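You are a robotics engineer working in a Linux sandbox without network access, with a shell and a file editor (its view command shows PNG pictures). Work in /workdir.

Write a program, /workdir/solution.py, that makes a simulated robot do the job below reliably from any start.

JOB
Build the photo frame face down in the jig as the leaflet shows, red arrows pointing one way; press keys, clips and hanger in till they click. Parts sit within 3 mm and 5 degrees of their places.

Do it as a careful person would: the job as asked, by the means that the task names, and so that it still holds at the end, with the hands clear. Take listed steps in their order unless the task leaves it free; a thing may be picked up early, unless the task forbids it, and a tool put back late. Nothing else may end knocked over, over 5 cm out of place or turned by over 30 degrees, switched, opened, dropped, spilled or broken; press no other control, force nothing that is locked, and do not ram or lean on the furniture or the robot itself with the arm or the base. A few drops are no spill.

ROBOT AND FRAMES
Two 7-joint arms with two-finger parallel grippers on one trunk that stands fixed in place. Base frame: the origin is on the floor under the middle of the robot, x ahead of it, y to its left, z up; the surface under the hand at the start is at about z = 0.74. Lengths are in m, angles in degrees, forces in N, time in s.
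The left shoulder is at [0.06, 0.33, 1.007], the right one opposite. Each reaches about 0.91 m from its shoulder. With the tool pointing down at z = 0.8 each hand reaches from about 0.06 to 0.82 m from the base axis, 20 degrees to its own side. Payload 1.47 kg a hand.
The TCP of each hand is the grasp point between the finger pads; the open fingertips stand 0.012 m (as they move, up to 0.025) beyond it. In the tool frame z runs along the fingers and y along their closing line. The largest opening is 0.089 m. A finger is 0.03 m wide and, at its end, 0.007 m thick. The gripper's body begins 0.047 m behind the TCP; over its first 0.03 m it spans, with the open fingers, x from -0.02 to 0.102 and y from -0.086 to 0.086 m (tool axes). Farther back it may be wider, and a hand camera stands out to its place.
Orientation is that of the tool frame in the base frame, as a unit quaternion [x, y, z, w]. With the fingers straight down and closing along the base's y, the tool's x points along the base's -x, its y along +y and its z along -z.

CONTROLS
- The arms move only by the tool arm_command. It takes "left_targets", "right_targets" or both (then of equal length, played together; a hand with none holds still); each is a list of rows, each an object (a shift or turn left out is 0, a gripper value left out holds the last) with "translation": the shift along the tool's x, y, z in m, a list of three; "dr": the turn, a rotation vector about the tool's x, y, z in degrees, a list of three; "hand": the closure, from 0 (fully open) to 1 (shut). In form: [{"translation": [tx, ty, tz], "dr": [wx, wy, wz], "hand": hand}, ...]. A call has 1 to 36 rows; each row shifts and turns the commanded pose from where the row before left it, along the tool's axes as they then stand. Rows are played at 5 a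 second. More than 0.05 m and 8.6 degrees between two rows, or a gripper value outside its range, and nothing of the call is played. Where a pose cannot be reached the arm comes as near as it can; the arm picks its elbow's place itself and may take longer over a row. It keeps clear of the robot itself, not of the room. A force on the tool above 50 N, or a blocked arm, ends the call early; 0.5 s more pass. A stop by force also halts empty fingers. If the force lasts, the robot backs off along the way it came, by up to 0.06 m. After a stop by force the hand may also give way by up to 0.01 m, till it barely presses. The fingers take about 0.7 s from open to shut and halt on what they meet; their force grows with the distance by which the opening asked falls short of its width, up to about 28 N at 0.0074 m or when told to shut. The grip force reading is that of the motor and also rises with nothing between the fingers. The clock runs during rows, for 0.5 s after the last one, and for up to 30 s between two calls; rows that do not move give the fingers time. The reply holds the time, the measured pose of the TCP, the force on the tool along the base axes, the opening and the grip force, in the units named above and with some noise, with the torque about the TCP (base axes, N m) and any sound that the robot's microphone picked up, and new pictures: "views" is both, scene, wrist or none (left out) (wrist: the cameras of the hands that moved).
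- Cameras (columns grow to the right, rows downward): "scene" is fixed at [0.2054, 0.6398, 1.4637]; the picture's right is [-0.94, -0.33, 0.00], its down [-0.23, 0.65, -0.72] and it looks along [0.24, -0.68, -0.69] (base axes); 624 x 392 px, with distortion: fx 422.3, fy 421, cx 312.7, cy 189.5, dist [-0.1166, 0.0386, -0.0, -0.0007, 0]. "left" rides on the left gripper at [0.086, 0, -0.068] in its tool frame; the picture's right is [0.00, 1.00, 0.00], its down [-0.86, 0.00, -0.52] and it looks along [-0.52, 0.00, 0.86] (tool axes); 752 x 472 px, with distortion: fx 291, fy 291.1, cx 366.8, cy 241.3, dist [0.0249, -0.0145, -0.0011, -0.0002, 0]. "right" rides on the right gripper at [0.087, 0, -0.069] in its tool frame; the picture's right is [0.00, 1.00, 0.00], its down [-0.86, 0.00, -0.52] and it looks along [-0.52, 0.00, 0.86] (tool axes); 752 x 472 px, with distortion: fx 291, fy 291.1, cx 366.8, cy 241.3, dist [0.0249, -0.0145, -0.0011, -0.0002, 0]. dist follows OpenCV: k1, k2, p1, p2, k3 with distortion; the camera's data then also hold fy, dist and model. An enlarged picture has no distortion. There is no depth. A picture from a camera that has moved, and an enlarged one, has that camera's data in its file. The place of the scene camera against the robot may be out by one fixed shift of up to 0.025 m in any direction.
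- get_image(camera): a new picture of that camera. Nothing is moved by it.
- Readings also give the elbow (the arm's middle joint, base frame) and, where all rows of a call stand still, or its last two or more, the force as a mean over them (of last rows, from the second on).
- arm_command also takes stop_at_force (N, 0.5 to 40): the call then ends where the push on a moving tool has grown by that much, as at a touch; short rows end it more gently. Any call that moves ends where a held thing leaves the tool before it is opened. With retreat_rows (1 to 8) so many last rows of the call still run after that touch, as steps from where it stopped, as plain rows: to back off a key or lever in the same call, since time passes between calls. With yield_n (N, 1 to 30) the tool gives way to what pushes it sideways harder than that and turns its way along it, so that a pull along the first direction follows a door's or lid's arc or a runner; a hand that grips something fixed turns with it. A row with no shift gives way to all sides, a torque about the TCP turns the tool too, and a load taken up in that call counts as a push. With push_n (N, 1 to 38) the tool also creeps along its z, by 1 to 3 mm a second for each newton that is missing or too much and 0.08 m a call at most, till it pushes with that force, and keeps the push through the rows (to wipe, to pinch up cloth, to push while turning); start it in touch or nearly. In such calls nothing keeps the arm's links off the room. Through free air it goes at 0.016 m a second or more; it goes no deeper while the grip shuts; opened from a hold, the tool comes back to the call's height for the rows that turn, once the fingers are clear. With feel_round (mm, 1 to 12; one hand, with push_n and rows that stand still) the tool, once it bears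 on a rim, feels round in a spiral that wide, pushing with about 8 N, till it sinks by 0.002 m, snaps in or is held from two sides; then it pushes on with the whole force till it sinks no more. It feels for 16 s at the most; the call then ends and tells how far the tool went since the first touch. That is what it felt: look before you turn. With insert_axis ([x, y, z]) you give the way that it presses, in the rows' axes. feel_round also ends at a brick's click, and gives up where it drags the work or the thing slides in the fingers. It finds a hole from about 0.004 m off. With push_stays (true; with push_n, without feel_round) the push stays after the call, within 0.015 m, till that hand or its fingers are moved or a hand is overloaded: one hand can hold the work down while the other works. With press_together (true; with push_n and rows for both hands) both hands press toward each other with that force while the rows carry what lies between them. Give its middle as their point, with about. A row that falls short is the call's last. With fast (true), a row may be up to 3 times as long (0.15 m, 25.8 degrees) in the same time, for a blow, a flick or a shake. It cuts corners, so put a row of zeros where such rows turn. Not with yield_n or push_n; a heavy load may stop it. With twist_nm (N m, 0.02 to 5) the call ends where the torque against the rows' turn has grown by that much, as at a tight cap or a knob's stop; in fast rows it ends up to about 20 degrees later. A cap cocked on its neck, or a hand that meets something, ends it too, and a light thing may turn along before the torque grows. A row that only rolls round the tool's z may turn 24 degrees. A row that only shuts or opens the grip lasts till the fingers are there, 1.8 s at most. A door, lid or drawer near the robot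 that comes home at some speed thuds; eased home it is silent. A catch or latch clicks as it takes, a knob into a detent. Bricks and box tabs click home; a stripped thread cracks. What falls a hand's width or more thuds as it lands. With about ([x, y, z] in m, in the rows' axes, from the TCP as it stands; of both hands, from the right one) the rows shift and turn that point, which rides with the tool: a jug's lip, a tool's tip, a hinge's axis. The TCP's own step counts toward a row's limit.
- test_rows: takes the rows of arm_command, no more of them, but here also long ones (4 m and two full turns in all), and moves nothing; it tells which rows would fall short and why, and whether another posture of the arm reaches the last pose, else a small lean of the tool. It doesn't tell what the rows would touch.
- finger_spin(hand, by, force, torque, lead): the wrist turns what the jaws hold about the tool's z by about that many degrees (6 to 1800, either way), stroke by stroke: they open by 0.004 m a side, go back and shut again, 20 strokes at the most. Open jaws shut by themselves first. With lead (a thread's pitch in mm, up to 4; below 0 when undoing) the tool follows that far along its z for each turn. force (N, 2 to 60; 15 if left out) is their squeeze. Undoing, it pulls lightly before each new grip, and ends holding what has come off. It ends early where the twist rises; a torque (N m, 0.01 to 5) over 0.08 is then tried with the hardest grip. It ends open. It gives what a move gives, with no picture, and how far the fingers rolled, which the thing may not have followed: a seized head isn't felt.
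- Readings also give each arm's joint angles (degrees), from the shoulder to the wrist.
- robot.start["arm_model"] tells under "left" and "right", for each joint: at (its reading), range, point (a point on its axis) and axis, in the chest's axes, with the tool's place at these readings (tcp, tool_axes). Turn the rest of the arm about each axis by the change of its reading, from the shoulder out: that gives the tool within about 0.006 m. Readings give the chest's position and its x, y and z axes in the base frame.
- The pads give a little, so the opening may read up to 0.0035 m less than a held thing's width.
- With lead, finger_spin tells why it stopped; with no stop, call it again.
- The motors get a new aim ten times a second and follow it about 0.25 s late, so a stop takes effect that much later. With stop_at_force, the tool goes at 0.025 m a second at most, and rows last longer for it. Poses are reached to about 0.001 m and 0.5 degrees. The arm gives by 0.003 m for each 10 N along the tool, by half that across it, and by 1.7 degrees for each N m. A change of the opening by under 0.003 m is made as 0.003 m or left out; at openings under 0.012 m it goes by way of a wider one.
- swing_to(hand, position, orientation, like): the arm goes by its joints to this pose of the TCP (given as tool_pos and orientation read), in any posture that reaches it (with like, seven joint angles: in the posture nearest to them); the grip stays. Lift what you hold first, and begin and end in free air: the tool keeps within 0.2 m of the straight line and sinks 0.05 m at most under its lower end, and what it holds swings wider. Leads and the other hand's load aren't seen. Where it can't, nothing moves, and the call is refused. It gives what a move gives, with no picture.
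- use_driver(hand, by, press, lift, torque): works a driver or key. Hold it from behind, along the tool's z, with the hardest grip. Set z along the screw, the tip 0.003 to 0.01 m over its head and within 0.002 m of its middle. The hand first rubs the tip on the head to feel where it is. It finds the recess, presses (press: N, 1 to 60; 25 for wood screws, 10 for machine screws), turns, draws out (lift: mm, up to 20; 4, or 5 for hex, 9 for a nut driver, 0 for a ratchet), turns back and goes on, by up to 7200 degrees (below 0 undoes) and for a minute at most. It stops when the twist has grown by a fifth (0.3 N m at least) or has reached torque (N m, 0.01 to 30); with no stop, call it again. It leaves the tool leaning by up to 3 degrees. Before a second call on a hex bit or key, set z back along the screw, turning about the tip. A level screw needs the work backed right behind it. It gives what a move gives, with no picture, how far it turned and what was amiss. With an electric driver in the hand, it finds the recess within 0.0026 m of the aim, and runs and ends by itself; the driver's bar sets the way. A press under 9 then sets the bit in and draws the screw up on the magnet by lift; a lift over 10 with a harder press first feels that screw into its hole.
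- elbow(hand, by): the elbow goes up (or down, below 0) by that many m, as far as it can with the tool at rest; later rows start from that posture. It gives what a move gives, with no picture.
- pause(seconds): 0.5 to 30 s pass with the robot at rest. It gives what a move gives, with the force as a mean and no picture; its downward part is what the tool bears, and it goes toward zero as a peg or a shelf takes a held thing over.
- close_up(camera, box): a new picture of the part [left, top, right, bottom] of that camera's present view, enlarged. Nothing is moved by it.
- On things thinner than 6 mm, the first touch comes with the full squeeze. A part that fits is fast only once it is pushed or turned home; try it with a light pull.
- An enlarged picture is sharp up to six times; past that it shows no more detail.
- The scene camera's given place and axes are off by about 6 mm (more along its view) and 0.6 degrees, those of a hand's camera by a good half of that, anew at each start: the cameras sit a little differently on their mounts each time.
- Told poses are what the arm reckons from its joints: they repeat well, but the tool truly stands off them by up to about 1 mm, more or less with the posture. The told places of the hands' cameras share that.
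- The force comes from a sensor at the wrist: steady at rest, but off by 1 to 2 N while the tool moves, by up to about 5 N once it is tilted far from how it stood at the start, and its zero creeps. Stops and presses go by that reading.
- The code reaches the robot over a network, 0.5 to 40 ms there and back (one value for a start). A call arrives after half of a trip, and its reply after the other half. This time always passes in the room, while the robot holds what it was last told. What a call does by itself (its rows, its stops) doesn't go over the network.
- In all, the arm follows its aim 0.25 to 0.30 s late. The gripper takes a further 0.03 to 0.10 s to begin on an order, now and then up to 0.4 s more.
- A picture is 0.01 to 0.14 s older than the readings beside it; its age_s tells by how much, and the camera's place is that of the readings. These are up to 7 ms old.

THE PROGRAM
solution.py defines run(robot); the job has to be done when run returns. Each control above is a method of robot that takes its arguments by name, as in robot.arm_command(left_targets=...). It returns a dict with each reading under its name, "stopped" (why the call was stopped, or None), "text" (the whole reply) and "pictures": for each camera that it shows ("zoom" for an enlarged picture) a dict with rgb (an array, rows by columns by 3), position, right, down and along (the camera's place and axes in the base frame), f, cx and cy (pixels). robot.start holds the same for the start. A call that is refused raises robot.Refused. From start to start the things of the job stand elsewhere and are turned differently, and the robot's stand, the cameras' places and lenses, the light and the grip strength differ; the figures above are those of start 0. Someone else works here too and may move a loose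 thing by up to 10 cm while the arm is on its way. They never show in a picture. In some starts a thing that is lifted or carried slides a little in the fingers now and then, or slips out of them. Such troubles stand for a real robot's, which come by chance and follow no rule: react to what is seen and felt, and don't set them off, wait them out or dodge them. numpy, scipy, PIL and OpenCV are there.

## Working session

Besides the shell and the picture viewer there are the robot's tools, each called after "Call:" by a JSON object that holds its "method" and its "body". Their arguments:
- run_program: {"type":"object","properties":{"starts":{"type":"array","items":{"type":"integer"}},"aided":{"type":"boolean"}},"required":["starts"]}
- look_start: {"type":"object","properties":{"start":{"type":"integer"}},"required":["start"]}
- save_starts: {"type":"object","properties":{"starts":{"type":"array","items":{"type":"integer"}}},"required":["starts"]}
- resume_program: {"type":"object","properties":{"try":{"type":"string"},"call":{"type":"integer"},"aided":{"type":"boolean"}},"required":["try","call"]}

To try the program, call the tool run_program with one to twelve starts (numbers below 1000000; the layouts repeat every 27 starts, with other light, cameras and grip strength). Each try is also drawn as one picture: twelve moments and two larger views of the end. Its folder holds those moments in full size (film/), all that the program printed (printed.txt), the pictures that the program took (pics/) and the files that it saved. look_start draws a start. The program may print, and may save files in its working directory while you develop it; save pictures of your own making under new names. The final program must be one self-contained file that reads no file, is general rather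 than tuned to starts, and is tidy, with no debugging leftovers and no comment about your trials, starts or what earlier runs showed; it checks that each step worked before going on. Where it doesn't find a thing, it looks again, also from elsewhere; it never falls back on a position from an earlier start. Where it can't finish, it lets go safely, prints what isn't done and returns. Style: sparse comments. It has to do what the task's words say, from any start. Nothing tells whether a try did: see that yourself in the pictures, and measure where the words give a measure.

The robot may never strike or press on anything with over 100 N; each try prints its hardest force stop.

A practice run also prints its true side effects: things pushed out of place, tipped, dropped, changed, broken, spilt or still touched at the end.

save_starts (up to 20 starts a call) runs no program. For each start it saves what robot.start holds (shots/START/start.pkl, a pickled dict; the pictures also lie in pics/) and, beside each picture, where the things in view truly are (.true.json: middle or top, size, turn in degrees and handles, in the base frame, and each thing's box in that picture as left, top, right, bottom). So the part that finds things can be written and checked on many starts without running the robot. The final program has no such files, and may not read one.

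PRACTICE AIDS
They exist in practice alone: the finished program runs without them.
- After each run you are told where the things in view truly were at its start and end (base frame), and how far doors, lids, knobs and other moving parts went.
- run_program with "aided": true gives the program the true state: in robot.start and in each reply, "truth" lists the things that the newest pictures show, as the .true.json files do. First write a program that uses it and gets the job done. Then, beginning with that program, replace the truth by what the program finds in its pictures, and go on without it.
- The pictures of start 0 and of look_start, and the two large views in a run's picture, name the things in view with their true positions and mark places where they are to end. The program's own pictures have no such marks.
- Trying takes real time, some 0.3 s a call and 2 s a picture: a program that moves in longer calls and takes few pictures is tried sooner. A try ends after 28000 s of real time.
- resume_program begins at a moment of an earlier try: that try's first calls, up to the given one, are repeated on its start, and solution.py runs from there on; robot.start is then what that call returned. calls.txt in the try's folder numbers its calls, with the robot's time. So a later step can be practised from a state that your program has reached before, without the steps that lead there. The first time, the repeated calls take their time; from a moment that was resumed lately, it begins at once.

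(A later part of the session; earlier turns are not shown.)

```bash
cd /workdir && cat src/g_bench.py src/h_hands.py
```

```text
# ---------------------------------------------------------------- the bench, and looking at it

TABLE_TOP = 0.74


class Part:
    def __init__(self, kind, T):
        self.kind, self.T = kind, T
        self.tries = 0

    @property
    def centre(self):
        return apply(self.T, self.kind.middle)


class Bench:
    """room holds what is known to stand on the bench; air holds the wider bounds that free moves keep out of."""

    def __init__(self, robot):
        self.room, self.air = Boxes(), Boxes()
        self.arms = left, right = [Arm(robot, name, self.room, self.air) for name in ("left", "right")]
        left.other, right.other = right, left
        self.air.put("bench", pose(None, EZ * TABLE_TOP), [block((150, 1500), (-1500, 1500), (-200, 60))])
        self.J, self.jig_by, self.located, self.active = None, {}, False, left
        self.loose, self.home, self.dismissed = [], {}, []

    def park(self, arm):
        T = pose(downward(-arm.side * 60), [0.3, arm.side * 0.5, TABLE_TOP + 0.28])
        if norm(arm.T[:3, 3] - T[:3, 3]) > 0.02:
            arm.travel(T)

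    def use(self, arm):
        """Clear the bench for this arm, and take the jig's place as this arm sees it."""
        self.park(arm.other)
        self.active, self.J = arm, self.jig_by.get(arm, self.J)
        if self.J is not None:
            self.room.put("ground", self.J, GROUND).put("fixtures", self.J, FIXTURES)
            for name, (kind, place) in self.home.items():
                self.room.put(name, self.J @ place, kind.boxes)

    def arms_for(self, P):
        return sorted(self.arms, key=lambda arm: norm(P - arm.shoulder) - 0.06 * (arm is self.active))

    def remember(self, kind, T):
        part = Part(kind, T)
        self.loose.append(part)
        self.room.put(part, T, kind.boxes)
        return part

    def forget(self, part):
        self.loose.remove(part)
        self.room.drop(part)

    def known(self, kind):
        return [part for part in self.loose if part.kind is kind]

    def plausible(self, kind, T):
        """Could a part lie at T without being in something already known?"""
        sunk = self.room.distance(apply(T, kind.skin[::len(kind.skin) // 300])) < -0.0025
        return sunk.mean() < (0.15 if kind in SMALL else 0.05) and all(
            norm(apply(T, kind.middle) - part.centre) > 0.005 for part in self.loose)

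    # ---- the jig

    def spot_jig(self):
        for arm, x, y in ((self.arms[0], 0.5, -0.02), (self.arms[1], 0.45, -0.2), (self.arms[0], 0.45, 0.2)):
            self.use(arm)
            arm.travel(arm.eye_pose(np.array([x, y, TABLE_TOP]), -EZ, 0.46, -arm.side * 10, 31), gap=OPEN)
            arm.rest()
            view = arm.look()
            for T in flat_search(view, TABLE_TOP + 0.019, oblong(*JIG_PLATE), range(-90, 90, 3), warmth, 3, 0.004):
                for J in (T, T @ at(yaw=180)):
                    if shows_arrow(view, apply(J, EX * 0.119), 0.015):
                        return raised(J, -0.01)
        raise Failed("the jig is not to be seen")

    def fence(self, foot):
        """Set the bounds for free moves; without the leaflet's foot, all the room behind the board is barred."""
        half = 300 if foot is None else 225
        stand = self.J @ (at(175, 0, -7) if foot is None else foot) @ pose(turn(EY, 25))
        for boxes in (self.room, self.air):
            boxes.put("leaflet", stand, [block((-3, 150), (-half, half), (0, 315))])
        self.air.put("bench", self.J, [block((-260, 900), (-1500, 1500), (-200, 30)), block(*JIG_PLATE, (0, 40)),
                                       block((430, 900), (-1500, 1500), (0, 1500)), block((190, 900), (540, 1500), (0, 300))])

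    def calibrate(self, arm):
        for side in (60, 120, 0, 150):
            arm.travel(pose(downward(-arm.side * side), apply(self.J, [-0.03, 0, 0.075])), gap=OPEN)
            arm.rest(1)
            if arm.calibrate():
                return
        raise Failed(f"the {arm.name} camera does not see its fingers")

    def locate(self):
        """Find the jig and the leaflet with each hand's camera."""
        self.J = self.spot_jig()
        self.jig_by.clear()
        self.fence(None)
        for arm in self.arms[::-1]:
            self.use(arm)
            if arm.true_mount is arm.mount:
                self.calibrate(arm)
            arm.travel(arm.eye_pose(apply(self.J, EX * 0.05), sight_from(180, 12), 0.3, 0, 10), gap=OPEN)
            arm.rest()
            views = [arm.look()]
            if any(arm.vantage(self.J[:3, 3], sight_from(arm.side * azimuth, tilt), 0.3)
                   for tilt in (35, 25) for azimuth in (130, 100, 70)):
                views.append(arm.look())
            for view in views:
                view.blockers.drop("fixtures")
            T = flat_search(views[0], self.J[2, 3] + 0.01, oblong(*JIG_PLATE), heading(self.J[:, 0]) + np.arange(-4, 5), warmth, 1, 0.002)[0]
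            self.J, score = fit(JIG_EDGES, views, raised(T, -0.01), (3, 3, 3, 0.05, 0.05, 1), (3, 3, 2, 2, 2), within=1)
            if score < 0.6:
                raise Failed("the jig's corners are not to be seen")
            self.jig_by[arm] = self.J
            self.fence(leaflet_foot(views[0], self.J))
        self.located = True

    # ---- views

    def close_views(self, P, span, distance, count, arm=None, facing=EZ):
        """Up to count views of the point P from well apart, all by one arm."""
        around = P + np.vstack([arc(span / 6, count=6, span=(0, 300)) @ np.eye(2, 3), [0, 0, 0]])
        for looker in [arm] if arm else self.arms_for(P):
            if arm is None:
                self.use(looker)
            toward = heading(looker.shoulder - P)
            sights = [-EZ] + [sight_from(toward + a, tilt) for tilt in (35, 15, 50) for a in (45, -45, 0, 90, -90, 135, -135, 180)]
            blockers = looker.blockers()
            sights.sort(key=lambda sight: blockers.hide(P - sight * distance, around).sum() // 2 + 2 * (sight @ facing > -0.4))
            views, used = [], []
            for sight in sights:
                if len(views) < count and all(sight @ other < 0.89 for other in used) and looker.vantage(P, sight, distance):
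                    used.append(sight)
                    views.append(looker.zoom(P, span))
            if len(views) > 1:
                return views
        return []

    def sweep(self, near, tilt):
        """Views that together show the whole bench, beginning round the point near."""
        x, y = np.meshgrid(np.arange(-215, 230, 20), np.arange(-500, 501, 20))
        cells = apply(self.J, np.column_stack([x.ravel(), y.ravel(), np.full(x.size, 4)]) * MM)
        cells = cells[self.room.only("leaflet").distance(cells) > 0.01]
        P = near
        while len(cells):
            first = cells[norm(cells - near).argmin()]
            P = cells[norm(cells - first) < 0.2].mean(0) if P is None else P
            seen = norm(cells - first) < 0.03
            for arm in self.arms_for(P):
                self.use(arm)
                toward = heading(arm.shoulder - P) + 2 * tilt
                if any(arm.vantage(P, sight_from(toward, t), 0.34) for t in (abs(tilt), 15, 30)):
                    view = arm.zoom(P, 0.27)
                    margins = 14 * arc(1, count=4, span=(0, 270))
                    seen |= view.shows(view.project(cells)[:, None] + margins).all(1)
                    yield view
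                    break
            cells, P = cells[~seen], None

    # ---- finding parts

    def small_leads(self, view):
        """Places in the view where a small part not yet known may lie: (score, point, shade)."""
        taken = cv2.dilate(view.mask(self.room.only(*[p for p in self.loose if p.kind is not GLASS], "leaflet").corners()
                                     + self.room.only(*[n for n, (k, _) in self.home.items() if k in SMALL]).corners()), disc(5))
        bars, leads = view.mask([apply(self.J, P) for P in BARS]), []
        for shade in ("dark", "brass"):
            for score, uv in spots(view, self.J[2, 3], shade):
                ray = np.array([view.on_level(uv, self.J[2, 3] + z * MM) for z in range(40, -7, -1)])
                P = ray[np.argmax(np.r_[self.room.without(*self.loose).distance(ray[:-1] - EZ * 0.005) < 0, True])]
                x, y, _ = apply(inv(self.J), P) / MM
                in_slot = min(norm(apply(self.J @ T, EZ * 0.008) - P) for _, T in KEY_PLACES) < 0.011
                if -228 < x < 300 and abs(y) < 560 and not sample(taken, uv):
                    doubtful = in_slot or x < -221 or y > 475 or sample(bars, uv)
                    leads.append((score * (0.3 if doubtful else 1) * (1.4 if shade == "brass" else 1), P, shade))
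        return leads

    def inspect_small(self, P, shade):
        """Look closely at a place; remembers and gives the part that lies there, if any."""
        views = self.close_views(P, 0.048 if shade == "dark" else 0.075, 0.18, 3)
        if not views:
            return None
        sighting, best = Sighting(views, P, shade), (None, 0, None)
        for resting in (True, False):
            for kind in SMALL:
                if kind.shade == shade:
                    best = max(best, (*sighting.best(kind, resting), kind), key=lambda f: f[1])
            if not 0.35 < best[1] < 0.8:
                break
        T, score, kind = best
        if score < 0.68 or not self.plausible(kind, T):
            self.dismissed.append(P)
            return None
        return self.remember(kind, T)

    def follow_up(self, leads, least, enough=lambda: False):
        """Inspect the leads that score at least so much, the best first; gives the others."""
        def weight(lead):
            return lead[0] * 0.5 ** sum(norm(lead[1] - P) < 0.012 for P in self.dismissed)
        rest, visited = [], []
        for lead in sorted(leads, key=weight, reverse=True):
            _, P, shade = lead
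            if self.room.only(*self.loose).distance(P[None])[0] > 0.005 and all(norm(P - Q) > 0.01 for Q in visited):
                if weight(lead) < least or enough():
                    rest.append(lead)
                else:
                    visited.append(P)
                    self.inspect_small(P, shade)
        return rest

    def inspect_flat(self, P, kinds, guess=None):
        """Look closely for rails or a sheet round P, and at the small parts that lie by them."""
        views = self.close_views(P, 0.24 if kinds is RAILS else 0.2, 0.3, 2)
        if not views:
            return
        found = [] if guess is None else [(score, kinds[0], T) for T, score in [fit_flat(kinds[0], views, guess)]]
        if not found or found[0][0] < 0.75:
            found = flat_poses(views, kinds, self.J[2, 3])
        for score, kind, T in found:
            others = self.room.only(*self.loose, *[name for name, (k, _) in self.home.items() if k in kinds])
            if score < (0.88 if kind in RAILS else 0.75) or others.distance(apply(T, kind.middle)[None])[0] < 0.002:
                continue
            if kind in (PHOTO, BACK):
                mark = np.array([kind.arrow * MM, 0, kind.size[2]])
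                T = next((S for S in (T, T @ at(yaw=180)) if any(shows_arrow(view, apply(S, mark), 0.006) for view in views)), None)
            if T is not None and self.plausible(kind, T):
                self.remember(kind, T)
        return views[0]

    def gather(self, kind, count, near):
        """Look, round the point near first, till count loose parts of the kind are known or all is seen."""
        def enough():
            return len(self.known(kind)) >= count
        for tilt in (0, 25, -25):
            if enough() or (tilt and self.known(kind)):
                return
            weak, visited = [], []
            for view in self.sweep(near, tilt):
                if kind in SMALL:
                    weak += self.follow_up(self.small_leads(view), 0.28)
                else:
                    kinds = RAILS if kind in RAILS else (kind,)
                    for score, k, T in flat_poses([view], kinds, self.J[2, 3]):
                        P = apply(T, k.middle)
                        new = self.room.without("ground", "fixtures").distance(P[None])[0] > 0.004 and all(norm(P - Q) > 0.04 for Q in visited)
                        if score > 0.6 and new and not enough():
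                            visited.append(P)
                            self.inspect_flat(P, kinds)
                if enough():
                    return
            self.follow_up([lead for lead in weak if lead[2] == kind.shade], 0.08, enough)
# ---------------------------------------------------------------- taking, passing and putting down

def lowest(T, points):
    return apply(T, points)[:, 2].min()


def reaches(view, P, *millimetres):
    return [max(2, r * view.pixels_per_mm(P)) for r in millimetres]


def refit(model, views, T, sigma, P, frame=None, widest=2.5):
    """Fit a model that is known to lie within a few mm of T, at the scale of the views at the point P."""
    steps = reaches(views[-1], P, *widest * np.array([1, 0.7, 0.45, 0.25, 0.15, 0.08]))
    if len(views) == 1 and frame is None:
        sigma = (*sigma[:2], 0.05, *sigma[3:])
    return fit(model, views, T, sigma, steps, frame, slack=0.15, within=max(1.3, 0.15 * views[-1].pixels_per_mm(P)))


class Hands(Bench):
    def two_views(self, arm, hover, then, gap, P, span):
        """Arrive at hover by way of a second viewpoint; gives a view of the point P from each."""
        views = []
        arm.tried.append(then[0])
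        for way in np.array([-EX, EY, -EY]) @ hover[:3, :3].T:
            if way[2] > -0.6 and not views:
                try:
                    arm.travel(shifted(hover, 0.05 * np.r_[way[:2], max(way[2], 0.2)]), [hover] + then, gap)
                except NoWay:
                    continue
                arm.rest()
                views.append(arm.zoom(P, span))
        arm.travel(hover, then, gap)
        arm.rest()
        return views + [arm.zoom(P, span)]

    def shut_on(self, arm, kind, width):
        arm.set_gap(0, 4)
        least, most = (0.0012, 0.05) if width is None else (width - 0.0022, width + 0.0025)
        if not least < arm.gap < most:
            raise Failed(f"the fingers did not close on the {kind.name}")

    def let_go(self, arm):
        arm.held = None
        arm.set_gap(min(arm.gap + 0.006, OPEN))
        arm.withdraw(-arm.T[:3, 2] * 0.016)

    def rise(self, arm):
        arm.follow([arm.aloft(arm.aim, EZ, arm.gap, 0.005)], step=0.012)

    def close_in(self, arm, T):
        """Move the open fingers along their length to T, stopping at a touch."""
        near = backed(T, 0.024)
        arm.follow([near], step=0.015)
        arm.settle(near)
        if arm.touch(T[:3, 2] * 0.024, 3.5, 0.002):
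            if (T[:3, 3] - arm.T[:3, 3]) @ T[:3, 2] > 0.0018:
                raise Failed("the fingers met something on their way")
            T = shifted(T, T[:3, 2] * ((arm.T[:3, 3] - T[:3, 3]) @ T[:3, 2] - 0.0006))
        arm.settle(T, tries=2)

    def pick(self, part, grasp, rough=False):
        arm, kind = grasp.arm, part.kind
        self.use(arm)
        self.forget(part)
        self.last_seen = part.centre
        T = part.T @ grasp.G
        hover = arm.aloft(T, -T[:3, 2], grasp.opening, 0.055)
        views = self.two_views(arm, hover, [T], grasp.opening, part.centre, 0.02 + kind.size.max())
        seen, score = refit(kind.model, views, part.T, (2, 2, 1.2, 1, 1, 1.5), part.centre)
        if score < 0.55:
            raise Failed(f"the {kind.name} is not where it was")
        self.close_in(arm, seen @ grasp.G)
        self.shut_on(arm, kind, None if rough else grasp.width)
        self.take_hold(arm, kind, seen, grasp)
        self.rise(arm)
        arm.check_hold()

    def take_hold(self, arm, kind, seen, grasp):
        """The pads centre the part between them; along them it stays as it was seen."""
        miss = apply(inv(arm.T), (seen @ grasp.G)[:3, 3]) * [1, 0, 1]
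        arm.held, arm.in_hand = kind, shifted(inv(grasp.G), miss)

    def look_in_hand(self, arm):
        """See whether the part has slid in the fingers."""
        arm.check_hold()
        kind = arm.held
        centre = apply(arm.in_hand, kind.middle)
        view = arm.zoom(apply(arm.T, centre), 0.012 + kind.size.max() * (1 if kind in SMALL else 2))
        view.blockers = view.blockers.only("own")
        expected, P = view.tool @ arm.in_hand, apply(view.tool, centre)
        if kind in RAILS:
            frame, sigma, widest = view.tool, (2, 0.1, 1.5, 0.4, 3, 0.4), 2.5
            starts = [turned(expected, turn(frame[:3, 1], pitch), P) for pitch in (0, -5, 5, -10, 10)]
        else:
            frame, sigma, widest = axes(view.tool[:3, 1], P - view.eye), (0.6, 0.1, 0.1, 0.4, 1.5, 0.4), 1.2
            starts = [shifted(expected, frame[:, 0] * d * MM) for d in (0, -2, 2, -4, 4)]
        T, score = expected, 0
        for start in starts:
            slid, rival = refit(kind.model, [view], start, sigma, P, frame, widest)
            if rival > score + 0.12:
                T, score = slid, rival
            if score > 0.75:
                break
        if score < 0.35 or (kind in SMALL and norm(apply(T, kind.middle) - P) > 0.0018):
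            raise Failed(f"the {kind.name} has slid in the fingers")
        arm.in_hand = inv(view.tool) @ T

    def set_down(self, arm):
        """Lay what the hand holds on a free patch of the mat, within easy reach of both arms."""
        self.use(arm)
        kind, G = arm.held, inv(arm.in_hand)
        attitude = np.eye(3) if G[2, 2] < -0.7 else downward(0) @ arm.in_hand[:3, :3]
        things = self.room.without("ground")
        spots = [apply(self.J, [x * MM, y * MM, 0]) for x in range(-135, 106, 30) for y in range(-385, 386, 35)]
        facing = heading(arm.T[:, 0]) - heading(attitude @ G[:3, 0])
        for P in sorted(spots, key=lambda P: max(norm(P - a.shoulder) for a in self.arms) + 2 * max(0.38 - P[0], 0)):
            for yaw in sorted(range(0, 360, 45), key=lambda a: abs(wrap(a - facing))):
                S = pose(turn(EZ, yaw) @ attitude, P)
                T = raised(S @ G, P[2] - lowest(S @ G, arm.outline(arm.gap)))
                points = apply(T @ arm.in_hand, kind.skin[::7])
                if things.distance(points).min() < (0.035 if kind in SMALL else 0.018) or hand_room(things, T, arm.gap + 0.008) < 0.003:
                    continue
                try:
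                    arm.travel(arm.aloft(T, EZ, arm.gap), [T])
                except NoWay:
                    continue
                arm.follow([raised(T, 0.025)])
                arm.touch(-EZ * 0.028, 2.5, 0.0015)
                self.last_seen = points.mean(0)
                self.let_go(arm)
                return self.rise(arm)
        raise NoWay(f"no free place for the {kind.name}")

    def meeting(self, give, take):
        """The part's pose in the air over the jig at which one hand can give it and the other take it."""
        a, b = give.G[:3, 2], take.G[:3, 2]
        across = unit(a - b) * -give.arm.side
        down = a + b if norm(a + b) > 0.1 else take.G[:3, 0]
        upright = axes(across, across * (across @ down) - down).T
        fingers = apply(take.G, EZ * fingertip(take.width))
        rolls = (0, -20, 20, -40) if norm(a + b) > 0.6 else range(-150, 181, 30)
        best = (np.inf, None)
        for roll, yaw, tip in sorted(itertools.product(rolls, (0, 25, -25), (0, 20, -20)), key=lambda r: abs(r[0]) / 3 + abs(r[1]) + abs(r[2])):
            R = turn(EZ, yaw) @ turn(EX, tip) @ turn(EY, roll) @ upright
            S = pose(R, self.J[:3, 3] + EX * np.clip(0.48 - self.J[0, 3], -0.04, 0.04) - R @ fingers)
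            bottom = min(min(lowest(S @ g.G, hand_skin(g.opening)), backed(S @ g.G, 0.25)[2, 3] - 0.09) for g in (give, take))
            S = raised(S, self.J[2, 3] + 0.07 - bottom)
            postures = [g.arm.posture_for([S @ g.G, backed(S @ g.G, 0.06)]) for g in (give, take)]
            if any(q is None or not g.arm.links_clear(q) for g, q in zip((give, take), postures)):
                continue
            apart = cdist(give.arm.balls(postures[0]), take.arm.balls(postures[1])) - Arm.BERTHS - Arm.BERTHS[:, None]
            cost = give.arm.strain(postures[0]) + take.arm.strain(postures[1]) + 3 * (S[2, 3] - self.J[2, 3] - 0.08)
            if apart.min() > 0.02 and cost < best[0]:
                best = (cost, S)
            if best[0] < 0.3:
                break
        return best[1]

    def hand_over(self, give, take, S):
        giver, taker, kind = give.arm, take.arm, give.arm.held
        giver.travel(S @ give.G, [backed(S @ give.G, 0.06)])
        giver.rest()
        giver.check_hold()
        S = self.jig_by[taker] @ inv(self.jig_by[giver]) @ giver.T @ giver.in_hand
        P = apply(S, kind.middle)
        views = self.two_views(taker, backed(S @ take.G, 0.05), [S @ take.G], take.opening, P, 0.025 + kind.size.max())
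        seen, score = refit(kind.model, views, S, (2, 2, 2, 1.5, 1.5, 1.5), P, widest=3)
        if score < 0.4:
            raise Failed(f"the {kind.name} is not seen in the {giver.name} hand")
        try:
            self.close_in(taker, seen @ take.G)
            self.shut_on(taker, kind, take.width)
        except Failed:
            self.let_go(taker)
            taker.follow([backed(taker.aim, 0.04)])
            raise
        self.take_hold(taker, kind, seen, take)
        self.let_go(giver)
        giver.follow([backed(giver.aim, 0.045)])
        self.use(taker)
        taker.check_hold()

    # ---- choosing how to take a part

    def direct_grasp(self, part, place, margin):
        """A grasp in which the part can be both lifted and put in its place."""
        kind, others = part.kind, self.room.without(part)
        goal = raised(self.J @ place, 0.007 * (kind is KEY))
        options = [(g, T) for T in [part.T @ twin for twin in kind.twins] if T[2, 2] > 0.45
                   for g in grasps(self.arms, kind, kind.grips[:2], -EZ, [(T, others), (goal, others)], margin)[:1]]
        if options:
            grasp, part.T = max(options, key=lambda option: option[0].worth)
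            return grasp

    def handover_grasps(self, part, place, margin):
        """Grasps for one hand to lift the part and the other to take it over, and where they meet."""
        kind, others = part.kind, self.room.without(part)
        goal = raised(self.J @ place, 0.0054 * (kind is KEY))
        pairs = []
        for giver in self.arms_for(part.centre):
            for take in grasps([giver.other], kind, kind.grips[:1], -EZ, [(goal, others)], margin)[:3]:
                for T in [part.T @ twin for twin in kind.twins]:
                    crowded = others.without()
                    for gap in (take.width, take.opening):
                        crowded.put(gap, T @ take.G, [P + 0.002 * np.sign(P - P.mean(0)) for P in hand_blocks(gap)])
                    pairs += [(give, take, T) for give in grasps([giver], kind, kind.grips, -T[2, :3], [(T, crowded)], margin)[:3]]
            for give, take, T in sorted(pairs, key=lambda pair: -pair[0].worth - pair[1].worth)[:8]:
                S = self.meeting(give, take)
                if S is not None:
                    part.T = T
                    return give, take, S
            pairs = []

    def take(self, part, place):
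        """Get the part into a hand that can put it in its place; gives that arm, or None if it was only moved."""
        kind, scenes = part.kind, [(part.T, self.room.without(part))]
        for margin in (0.003, 0.0015):
            grasp = self.direct_grasp(part, place, margin)
            if grasp:
                self.pick(part, grasp)
                return grasp.arm
        for margin in (0.0015,) if kind in SMALL and part.T[2, 2] < 0.9 else ():
            plan = self.handover_grasps(part, place, margin)
            if plan:
                self.pick(part, plan[0])
                self.hand_over(*plan)
                return plan[1].arm
        for grips in (kind.grips, rough_grips(kind, part.T)):
            for grasp in grasps(self.arms, kind, grips, -part.T[2, :3], scenes, 0.0015)[:1]:
                self.pick(part, grasp, rough=True)
                return self.set_down(grasp.arm)
        raise Failed(f"no way to take the {kind.name}")
```

```bash
cd /workdir && cat src/i_build.py; cat dev/tap.py dev/build.py dev/ed.py
```

```text
# ---------------------------------------------------------------- building the frame

ENTRY = {KEY: 0.012, CLIP: 0.007, HANGER: 0.003}
PINCH_DEPTH = 0.011
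RIM = 0.03


class Pinch:
    """Fingers pitched down over and under a sheet's edge, which lies toward -inward in the sheet's frame."""

    def __init__(self, kind, inward, along, pitch, flip):
        self.inward, self.pitch, self.flip, self.thickness = inward, pitch, flip, kind.size[2]
        self.length = abs(inward @ kind.size)
        self.edge = -inward * self.length / 2 + np.cross(EZ, inward) * along
        a = np.radians(pitch)
        self.opening = 0.002 + (self.thickness + 0.002 + PINCH_DEPTH * np.sin(a)) / np.cos(a)
        self.open = self.tool(pitch, self.opening, 0.002)
        self.shut = self.tool(0, self.thickness, 0)

    def tool(self, pitch, gap, play):
        R = turn(np.cross(EZ, self.inward), pitch)
        ahead, up = R @ self.inward, R @ EZ
        return pose(axes(self.flip * up, ahead), self.edge + up * (gap / 2 - play) - ahead * (fingertip(gap) - PINCH_DEPTH))

    def propped(self, S, pitch):
        """The sheet at S, with the held edge raised about the far one."""
        return S @ shifted(turned(np.eye(4), turn(np.cross(EZ, self.inward), pitch), self.inward * self.length / 2), -self.inward * 0.002)

    def lowering(self, S, G, rim):
        """Tool poses and openings that let the held edge down on the lower pad, till that is just over rim."""
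        a, start = np.radians(self.pitch), self.propped(S, self.pitch)
        depth = fingertip(self.thickness) - apply(inv(G), self.edge)[2]
        last = np.degrees(np.arcsin((rim + 0.001 - S[2, 3] + depth * np.sin(a) + 0.007 * np.cos(a)) / self.length))
        poses, gaps = [], []
        for pitch in np.linspace(self.pitch, last, 24):
            bend = np.radians(self.pitch - pitch)
            gaps.append(depth * np.tan(bend) + self.thickness / np.cos(bend) + 0.004)
            way = apply(self.propped(S, pitch), self.edge) - apply(start, self.edge) + start[:3, 2] * (gaps[-1] - self.thickness) / 2
            poses.append(backed(shifted(start @ G, way), fingertip(gaps[-1]) - fingertip(self.thickness)))
        return poses, gaps


class Builder(Hands):
    """pending, once a part has been let go at its place, is what is left to do to get it home."""

    def __init__(self, robot):
        super().__init__(robot)
        self.last_seen = self.pending = None

    def jig_in(self, views, marks, J, P):
        """The jig's pose, about J, as the marks round the point P show it in the views; and their support."""
        about, model = pose(J[:3, :3], P), Wire(marks.segments - apply(inv(J), P))
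        sigma = (1, 1, 0.9, 0.05, 0.05, 0.8 if marks is BACK_MARKS else 0.3)
        fits = [refit(model, views, shifted(about, [x, y, 0]), sigma, P, widest=1.4)
                for x, y in [(0, 0), *arc(0.0016, span=(0, 300), count=6)]]
        seen, score = max(fits, key=lambda f: f[1] - 10 * norm(f[0][:3, 3] - P))
        return seen @ inv(about) @ J, score

    def sight_place(self, arm, place, marks, height, span):
        """Hover over the place, and give the tool's pose for it as this hand's camera sees place and part."""
        T = self.J @ place @ inv(arm.in_hand)
        P = apply(self.J, [*place[:2, 3], RIM])
        views = self.two_views(arm, arm.aloft(T, EZ, arm.gap, height), [T], None, P, span)
        for view in views:
            view.blockers = view.blockers.only("own", "held", *[n for n, (k, _) in self.home.items() if marks is JIG_EDGES or k is CLIP])
        J, score = self.jig_in(views, marks, self.J, P)
        self.look_in_hand(arm)
        if score < 0.5:
            self.located = False
            raise Failed(f"the place for the {arm.held.name} does not look as it should")
        return J @ place @ inv(arm.in_hand)

    # ---- rails

    def put_rail(self, arm, place):
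        """Come down a little outside the mitres of the neighbours, then between the jig's corners."""
        T = self.sight_place(arm, place, JIG_EDGES, 0.04, 0.4)
        outward = (self.J @ place)[:3, 1]
        above = shifted(T, EZ * 0.024 + outward * 0.002)
        arm.follow([above], step=0.012)
        arm.settle(above)
        for way in (-EZ * 0.011, -EZ * 0.002 - outward * 0.0021, -EZ * 0.016):
            if arm.touch(way, 5):
                break
        for radius in (0.0012, 0.0018, 0.0024):
            if 0.002 < arm.T[2, 3] - T[2, 3] < 0.022:
                arm.ease()
                arm.wiggle(radius)
                arm.touch(raised(T, -0.005)[:3, 3] - arm.aim[:3, 3], 6)
        arm.ease()
        arm.check_hold()
        seated = arm.T[2, 3] - T[2, 3] < 0.0025
        if seated:
            self.pending = lambda: True
            self.let_go(arm)
        else:
            arm.withdraw(EZ * 0.02)
        self.rise(arm)
        return seated

    # ---- keys, clips and hanger

    def put_small(self, arm, place):
        kind, clicks = arm.held, arm.clicks
        entry = ENTRY[kind]
        T = self.sight_place(arm, place, BACK_MARKS if kind is HANGER else FRAME_EDGES, entry + 0.02, 0.06)
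        arm.follow([raised(T, entry + 0.004)], step=0.01)
        arm.settle(raised(T, entry + 0.004), 0.0003)
        arm.touch(-EZ * (entry + 0.009), 3, 0.0007)

        def proud():
            return 0 if arm.clicks > clicks else arm.T[2, 3] - T[2, 3]
        if max(entry - 0.003, entry / 2) < proud() < entry + 0.0025:
            arm.push(9, 2, feel_round=3.5)
            arm.push(1, 6)
        if proud() > max(entry - 0.003, 0.0026):
            arm.withdraw(EZ * 0.012)
            self.rise(arm)
            return False
        if kind is not KEY and not arm.push_home(clicks):
            arm.push(12, 2, feel_round=3.5)
            arm.push_home(clicks)
        top = apply(T @ arm.in_hand, EZ * kind.solid.points[:, 2].max())
        self.pending = functools.partial(self.press, arm, pose(T[:3, :3], top), clicks)
        self.let_go(arm)
        self.rise(arm)
        return True

    def press(self, arm, tips, clicks):
        """Press with the shut fingertips till the part clicks; leaning fingers press with their lower edge."""
        low_side = -np.sign(tips[2, 0]) * (abs(tips[2, 0]) > 0.03)
        T = tips @ pose(None, [-low_side * (HALF_FINGER - 0.0005), 0, -fingertip(0)])
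        for _ in range(2):
            if arm.clicks == clicks:
                self.use(arm)
                arm.travel(arm.aloft(T, EZ, 0), [T], 0)
                arm.follow([raised(T, 0.014)], 0, still=2)
                arm.settle(raised(T, 0.014), 0.0007)
                arm.touch(-EZ * 0.02, 3)
                arm.push_home(clicks)
                arm.withdraw(EZ * 0.016)
                self.rise(arm)
        return arm.clicks > clicks

    # ---- glass, photo and back

    def plan_pinch(self, part, place):
        """The arm, the pinch, the place (for the glass maybe turned round) and the tool's way with the sheet."""
        kind, others, options = part.kind, self.room.without(part), []
        for inward, flip, along in itertools.product((EX, -EX, EY, -EY), (1, -1), (0, 0.018, -0.018)):
            for pitch in (40, 48, 56, 62):
                pinch = Pinch(kind, inward, along, pitch, flip)
                T = part.T @ pinch.open
                room = min(hand_room(others, backed(T, d), pinch.opening) for d in (0, 0.01, 0.02))
                for arm, twin in itertools.product(self.arms, kind.twins) if room > 0.0012 else ():
                    averted = max(0, arm.side * (twin[:3, :3] @ inward)[1])
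                    cost = arm.reluctance(T) + 0.03 * pitch + 10 * abs(along) + 0.6 * averted - 200 * min(room, 0.003)
                    options.append((cost, arm, pinch, place @ twin))
                if room > 0.003:
                    break
        best = (np.inf,)
        for cost, arm, pinch, goal in sorted(options, key=lambda option: option[0]):
            T = part.T @ pinch.open
            lowering, gaps = pinch.lowering(self.J @ goal, pinch.shut, self.J[2, 3] + RIM)
            if cost > best[0] or hand_room(others, lowering[-1], gaps[-1]) < 0:
                continue
            there = [arm.aloft(T, -T[:3, 2], pinch.opening, 0.05), T, raised(T, pinch.length)]
            here = [raised(lowering[0], 0.04), lowering[0], lowering[-1]]
            postures = [arm.posture_for(there), arm.posture_for(here[::-1])]
            if all(q is not None and arm.links_clear(q) for q in postures):
                way = there + sweep(there[-1], here[0])[1:-1] + here
                in_one = arm.posture_for(way) is not None
                cost += sum(map(arm.strain, postures)) + (0 if in_one else 0.7)
                best = min(best, (cost, arm, pinch, goal, way if in_one else there), key=lambda option: option[0])
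        if len(best) == 1:
            raise Failed(f"no way to take the {kind.name}")
        return best[1:]

    def take_sheet(self, arm, part, pinch, way):
        kind = part.kind
        self.use(arm)
        self.forget(part)
        self.last_seen = part.centre
        views = self.two_views(arm, way[0], way[1:], pinch.opening, apply(part.T, pinch.edge), 0.25)
        seen, score = refit(kind.model, views, part.T, (1.5, 1.5, 0.7, 0.3, 0.3, 0.6), part.centre)
        if score < 0.6:
            raise Failed(f"the {kind.name} is not where it was")
        self.close_in(arm, seen @ pinch.open)
        arm.set_gap(0, 4)
        arm.held, arm.in_hand = kind, inv(pinch.shut)
        arm.check_hold()
        arm.follow([arm.aloft(arm.aim, EZ, pinch.thickness)], step=0.006)
        arm.check_hold()

    def watch_sheet(self, arm):
        """Let the other hand's camera measure how the held sheet hangs over the frame."""
        kind, watcher = arm.held, arm.other
        J = self.jig_by[watcher]
        expected = J @ inv(self.J) @ arm.T @ arm.in_hand
        views = self.close_views(expected[:3, 3] - EZ * 0.03, 0.27, 0.32, 2, watcher, expected[:3, 2])
        self.park(watcher)
        arm.check_hold()
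        if views:
            seen, score = max((refit(kind.model, views, turned(expected, turn(expected[:3, 2], swing), arm.T[:3, 3]),
                                     (4, 4, 1.5, 1, 1, 4), expected[:3, 3], expected, 5) for swing in (0, 8, -8)), key=lambda f: f[1])
            for view in views:
                view.blockers = view.blockers.only("own", "hand", "links").put("sheet", seen, kind.boxes)
            frame, frame_score = self.jig_in(views, FRAME_EDGES, J, apply(J, EZ * RIM))
            if score > 0.6:
                arm.in_hand = inv(arm.T) @ self.J @ inv(J) @ seen
                return self.J @ inv(J) @ frame if frame_score > 0.6 else self.J
        return self.J

    def put_sheet(self, arm, place, pinch):
        """Set the far edge in the rebate, let the held edge down, and draw the lower finger from under it."""
        kind, S, rim = arm.held, self.J @ place, self.J[2, 3] + RIM
        hover = arm.aloft(pinch.propped(S, pinch.pitch) @ inv(arm.in_hand), EZ, arm.gap)
        arm.travel(hover, pinch.lowering(S, pinch.shut, rim)[0][::23], step=0.025)
        arm.rest()
        S, G = self.watch_sheet(arm) @ place, inv(arm.in_hand)
        inward = S[:3, :3] @ pinch.inward
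        T = pinch.propped(S, pinch.pitch) @ G
        arm.follow([raised(T, 0.012)], step=0.012)
        arm.settle(raised(T, 0.012))
        arm.touch(-EZ * 0.014, 1.5, 0.0006)
        arm.check_hold()
        arm.held, self.pending = None, functools.partial(self.seat_sheet, kind, place)
        arm.play(*pinch.lowering(raised(S, max(arm.T[2, 3] - T[2, 3], 0)), G, rim))
        arm.follow([shifted(arm.aim, -inward * 0.015)], step=0.001)
        arm.follow([backed(raised(arm.aim, 0.02), 0.02)])
        self.rise(arm)
        return True

    def feel_down(self, arm, S):
        """Set the spread fingertips down on whatever lies at S, in line with its x; gives the height of that."""
        side = min(heading(S[:, 1]), heading(-S[:, 1]), key=lambda a: abs(wrap(a - heading(S[:3, 3] - arm.shoulder))))
        T = pose(downward(side), [*S[:2, 3], self.J[2, 3] + RIM + fingertip(0.06)])
        arm.travel(arm.aloft(T, EZ, 0.06), [T], 0.06)
        arm.follow([raised(T, 0.01)], 0.06, still=2)
        arm.touch(-EZ * 0.024, 2, 0.0008)
        return arm.T[2, 3] - fingertip(arm.gap)

    def seat_sheet(self, kind, place):
        """Feel whether the sheet lies flat in the rebate, and slide it in if it rides on a rail."""
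        for _ in range(4):
            arm = self.arms_for(self.J[:3, 3])[0]
            self.use(arm)
            heights = []
            for y in (arm.side * 70, 0):
                heights.append(self.feel_down(arm, self.J @ at(y=y)))
                self.rise(arm)
            S = self.J @ place
            if abs(heights[1] - heights[0] + RIM - place[2, 3] - kind.size[2]) < 0.0012:
                return True
            self.inspect_flat(apply(S, kind.middle), (kind,))
            if not self.known(kind):
                return False
            part = self.known(kind)[0]
            seen = min((part.T @ twin for twin in kind.twins), key=lambda T: angle(T, S))
            if norm(seen[:2, 3] - S[:2, 3]) > 0.03 or angle(seen, S) > 20:
                return False
            self.forget(part)
            self.use(arm)
            self.feel_down(arm, seen)
            way = np.r_[S[:2, 3] - seen[:2, 3], -0.004]
            goal = shifted(turned(arm.aim, turn(EZ, heading(S[:, 0]) - heading(seen[:, 0])), seen[:3, 3]), way)
            arm.play(subdivide([arm.aim, raised(arm.aim, -0.003), goal], 0.0015, 1), bearing=True)
            arm.ease()
            arm.wiggle(0.002, 1)
            self.rise(arm)
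        raise Hopeless(f"the {kind.name} does not lie flat in the frame")

    # ---- the leaflet's steps

    def fit_part(self, part, place):
        """One attempt to bring the part to its place."""
        kind = part.kind
        if kind in SHEETS:
            arm, pinch, place, way = self.plan_pinch(part, place)
            self.take_sheet(arm, part, pinch, way)
            put = functools.partial(self.put_sheet, pinch=pinch)
        else:
            arm, put = self.take(part, place), self.put_rail if kind in RAILS else self.put_small
            if arm is None:
                return
        self.last_seen = apply(self.J @ place, kind.middle)
        if not any(put(arm, place) for _ in range(3)):
            raise Failed(f"the {kind.name} does not go in")

    def recover(self):
        """Get both hands empty and into free air."""
        for arm in sorted(self.arms, key=lambda a: a.held is not None):
            if arm.held is not None and arm.gap < 0.0009:
                self.last_seen = np.r_[apply(arm.T @ arm.in_hand, arm.held.middle)[:2], self.J[2, 3] + 0.005]
                arm.held = None
            if self.air.distance(apply(arm.T, arm.outline(arm.gap))).min() < 0.005:
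                if arm.held is None:
                    self.let_go(arm)
                self.rise(arm)
            if arm.held is not None:
                self.set_down(arm)

    def find(self, kind, count):
        """The loose parts of a kind; looks first where one was last seen, else where the board holds them."""
        near, self.last_seen = self.last_seen, None
        for sheet in SHEETS[SHEETS.index(kind):] if kind in SHEETS else ():
            if not self.known(sheet):
                self.inspect_flat(apply(self.J @ RESTS[sheet], sheet.middle), (sheet,), self.J @ RESTS[sheet])
                self.gather(sheet, 1, apply(self.J, STORES[sheet]) if near is None else near)
        self.gather(kind, count, apply(self.J, STORES[kind]) if near is None else near)
        if not self.known(kind):
            raise Hopeless(f"no {kind.name} is to be seen")
        return self.known(kind)

    def misplaced(self, items):
        """Those of the parts that a look at the frame does not find in their places."""
        P = apply(self.J, EZ * RIM)
        views = self.close_views(P, 0.21, 0.3, 2)
        if not views:
            raise Failed("the frame cannot be looked at")
        J, _ = self.jig_in(views, JIG_EDGES, self.J, P)
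        wrong = []
        for name, (kind, place) in items.items():
            S = J @ place
            seen, score = refit(kind.model, views, S, (2, 2, 1, 1, 1, 3), S[:3, 3], S)
            if score < 0.6 or norm(seen[:3, 3] - S[:3, 3]) > 0.0025 or angle(seen, S) > 4.5:
                wrong.append(name)
        return wrong

    def advance(self, items):
        """Do the next thing for one step of the leaflet; tells whether the step is done."""
        self.recover()
        if not self.located:
            self.locate()
        missing = [name for name in items if name not in self.home]
        if not missing:
            wrong = self.misplaced(items) if items is STEPS[0] else []
            for name in wrong:
                self.last_seen = (self.J @ self.home.pop(name)[1])[:3, 3]
                self.room.drop(name)
            return not wrong
        kind, place = items[missing[0]]
        if self.pending is None:
            parts = self.find(kind, sum(items[name][0] is kind for name in missing))
            part = min(parts, key=lambda p: (p.tries, norm(p.centre - (self.J @ place)[:3, 3])))
            part.tries += 1
            self.fit_part(part, place)
        if self.pending is not None:
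            is_home, self.pending = self.pending(), None
            if not is_home:
                raise Failed(f"the {kind.name} is not home")
            self.home[missing[0]], self.last_seen = (kind, place), None
            self.room.put(missing[0], self.J @ place, kind.boxes)
        return False

    def step(self, items):
        for _ in range(8 + 4 * len(items)):
            try:
                if self.advance(items):
                    return
            except Failed as trouble:
                print(f"Looking again: {trouble}.")
        raise Hopeless("too many attempts failed")

    def build(self):
        for items in STEPS:
            self.step(items)
        for name in self.misplaced({name: item for name, item in self.home.items() if item[0] in (*RAILS, CLIP, HANGER)}):
            del self.home[name]

    def stand_clear(self):
        for action in (self.recover, *[functools.partial(self.park, arm) for arm in self.arms]):
            try:
                action()
            except Failed as trouble:
                print(f"While standing clear: {trouble}.")


def numbered(places):
    return {kind.name + (f" {i + 1}" if len(places) > 1 else ""): (kind, T) for i, (kind, T) in enumerate(places)}


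STEPS = [numbered(places) for places in (RAIL_PLACES, KEY_PLACES, *[[p] for p in SHEET_PLACES], CLIP_PLACES, HANGER_PLACES)]


def run(robot):
    builder = Builder(robot)
    try:
        builder.build()
    except (Failed, Hopeless) as trouble:
        print(f"Stopped: {trouble}.")
    builder.stand_clear()
    missing = [name for items in STEPS for name in items if name not in builder.home]
    print("Not done: " + ", ".join(missing) + "." if missing else "The frame is built.")
import pickle,time,traceback,builtins
np.set_printoptions(precision=2,suppress=True,linewidth=200)
LOG=open('log.txt','w');DATA=[];TRUE={};FITS=[];B=[None];DEPTH=[0];T0=time.time()
def log(*a): print(' '*DEPTH[0]+' '.join(map(str,a)),file=LOG,flush=True)
def print(*a,**k):
    builtins.print(*a,**k)
    if 'file' not in k: log('!!!',*a)
NAMES={'key':'bow tie key','clip':'back clip','hanger':'toothed brass hanger','long rail':'long frame rail','short rail':'short frame rail','glass':'small glass pane','photo':'mounted photo','back':'photo back'}
class Tap:
    n=0;pics=0;t=0;push=None
    def __init__(s,r): s.r=r
    def __getattr__(s,k):
        f=getattr(s.r,k)
        if k in('start','Refused'): return f
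        def g(**a):
            if Tap.t>3300: raise RuntimeError('practice time cap')
            o=f(**a);Tap.n+=1;Tap.t=o.get('time',Tap.t)
            if k in('get_image','close_up'): Tap.pics+=1;TRUE[Tap.pics-1]=o.get('truth')
            t=[l for l in o['text'].split('\n') if not any(l.startswith(k) for k in('left_','right_','chest','time','left joints','right joints','stops so far'))]
            h='left' if 'left_targets' in a or a.get('hand')=='left' else 'right'
            if Tap.push is not None: Tap.push.append(o[h+'_wrist_force'])
            x={q:a[q] for q in('stop_at_force','push_n','feel_round') if q in a}
            if k=='swing_to' or (x or t) and k=='arm_command' or k=='pause' and any('heard' in l for l in t):
                log('#',Tap.n,h[0],k if k!='arm_command' else '',list(x.values()),np.array(o[h+'_tool_pos'])*1000,o[h+'_wrist_force'],o[h+'_finger_gap'],'|'.join(t).split('; the commanded')[0][:230])
            return o
        return g
_vo=Arm.view_of
def view_of(self,pic):
    v=_vo(self,pic);v.index=Tap.pics-1;v.arm=self.name;v.call=Tap.n
    DATA.append(dict(index=v.index,arm=self.name,call=Tap.n,C=v.C,tool=v.tool,gap=self.gap,other=(self.other.T,self.other.gap),room={str(k):b for k,b in self.room.named.items()},pic={k:pic.get(k) for k in('f','fy','cx','cy','dist') if pic.get(k) is not None}))
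    return v
Arm.view_of=view_of
def rel(P): return (apply(inv(B[0].J),P)*1000).round() if B[0] and B[0].J is not None else P
def terr(kind,T):
    l=[t for t in TRUE.get(Tap.pics-1) or [] if t['name']==NAMES[kind.name]]
    if not l: return ''
    t=min(l,key=lambda t:norm(apply(T,kind.middle)-t['centre']))
    return f"err {((apply(T,kind.middle)-t['centre'])*1000).round(1)} tilt {np.degrees(np.arccos(np.clip(T[2,2],-1,1))):.0f}/{t['tilt']} yaw {heading(T[:,0]):.0f}/{t['yaw']}"
def show(x):
    if isinstance(x,(Arm,Kind)): return x.name
    if isinstance(x,Part): return f"<{x.kind.name} {rel(x.centre)} up {x.T[2,:3]} {terr(x.kind,x.T)}>"
    if isinstance(x,Grasp): return f"<G {x.arm.name} w{x.width*1000:.1f} {x.worth:.2f} z{x.G[:3,2]} in{inv(x.G)[:3,3]*1000}>"
    if isinstance(x,Pinch): return f"<pinch {x.inward} {x.pitch} {x.flip} {x.edge*1000}>"
    if isinstance(x,View): return f"v{x.index}"
    if isinstance(x,np.ndarray): return str(rel(x)) if x.shape==(3,) else f"T{(x[:3,3]*1000).round()}" if x.shape==(4,4) else ''
    if isinstance(x,dict): return str(len(x))
    if isinstance(x,(list,tuple)): return '['+' '.join(map(show,x))+']'
    return f'{x:.4g}' if isinstance(x,float) else str(x)
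def trace(cls,*names):
    for name in names:
        def w(self,*a,_f=getattr(cls,name),_n=name,**k):
            log(f'> {_n} #{Tap.n}',*map(show,a));DEPTH[0]+=1;t=time.process_time()
            try: r=_f(self,*a,**k)
            finally: DEPTH[0]-=1
            if r is not None or time.process_time()-t>3: log(f'< {_n}',show(r),f'{time.process_time()-t:.1f}s')
            return r
        setattr(cls,name,w)
_refit=refit
def refit(model,views,T,sigma,P,frame=None,*a,**k):
    S,sc=_refit(model,views,T,sigma,P,frame,*a,**k);kind=next((k for k in RAILS+SHEETS+SMALL if k.model is model),None);F=np.eye(3) if frame is None else frame[:3,:3]
    FITS.append((kind.name if kind else model.segments,[v.index for v in views],[{str(k):b for k,b in v.blockers.named.items()} for v in views],T,S,sc))
    if len(FITS)<2 or FITS[-2][1]!=FITS[-1][1] or sc>.6: log(f'fit{len(FITS)-1}',kind.name if kind else 'marks',show(views),f'{sc:.2f}',(apply(S@inv(T),P)-P)@F*1000,np.degrees(logm(S@inv(T)))@F,terr(kind,S) if kind else '')
    return S,sc
trace(Builder,*[n for n in 'locate inspect_small inspect_flat gather pick hand_over set_down direct_grasp handover_grasps put_rail put_small press plan_pinch take_sheet put_sheet seat_sheet feel_down misplaced'.split() if hasattr(Builder,n)])
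trace(Arm,'calibrate','wiggle')
_ph=Arm.push_home
def push_home(self,*a):
    Tap.push=[];p=self.T[:3,3];r=_ph(self,*a);l=max(Tap.push,key=lambda f:f[2],default=None);Tap.push=None;log('push',r,l,(self.T[:3,3]-p)*1000,self.force);return r
Arm.push_home=push_home
_shut=Builder.shut_on
def shut_on(self,arm,*a):
    try: _shut(self,arm,*a)
    finally: log('shut',arm.gap,arm.force)
Builder.shut_on=shut_on
_init=Builder.__init__
def init(self,r): _init(self,r);B[0]=self
Builder.__init__=init
def dump(extra=None): pickle.dump((extra,DATA,TRUE),open('d.pkl','wb'));pickle.dump(FITS,open('f.pkl','wb'))
_run=run
def run(robot):
    try: _run(Tap(robot))
    except Exception: log(traceback.format_exc());builtins.print(traceback.format_exc()[-500:])
    finally: dump(B[0].J);print(f'calls {Tap.n} pics {Tap.pics} t {Tap.t:.0f} cpu {time.process_time():.0f} real {time.time()-T0:.0f}')
import sys,glob
s='\n\n'.join(open(f).read() for f in sorted(glob.glob('/workdir/src/*.py')))
for e in sys.argv[1:]: s+='\n\n'+open(f'/workdir/dev/{e}.py').read()
compile(s,'solution.py','exec')
open('/workdir/solution.py','w').write(s)
open('/workdir/dev/lib.py','w').write('\n\n'.join(open(f).read() for f in sorted(glob.glob('/workdir/src/*.py'))))
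def sub(f,a,b,n=1):
    f='/workdir/'+f;s=open(f).read();assert a in s,(f,a);open(f,'w').write(s.replace(a,b) if n==0 else s.replace(a,b,n))
def cut(f,a,b,new):
    f='/workdir/'+f;s=open(f).read();i=s.index(a);j=s.index(b,i);open(f,'w').write(s[:i]+new+s[j:])
```

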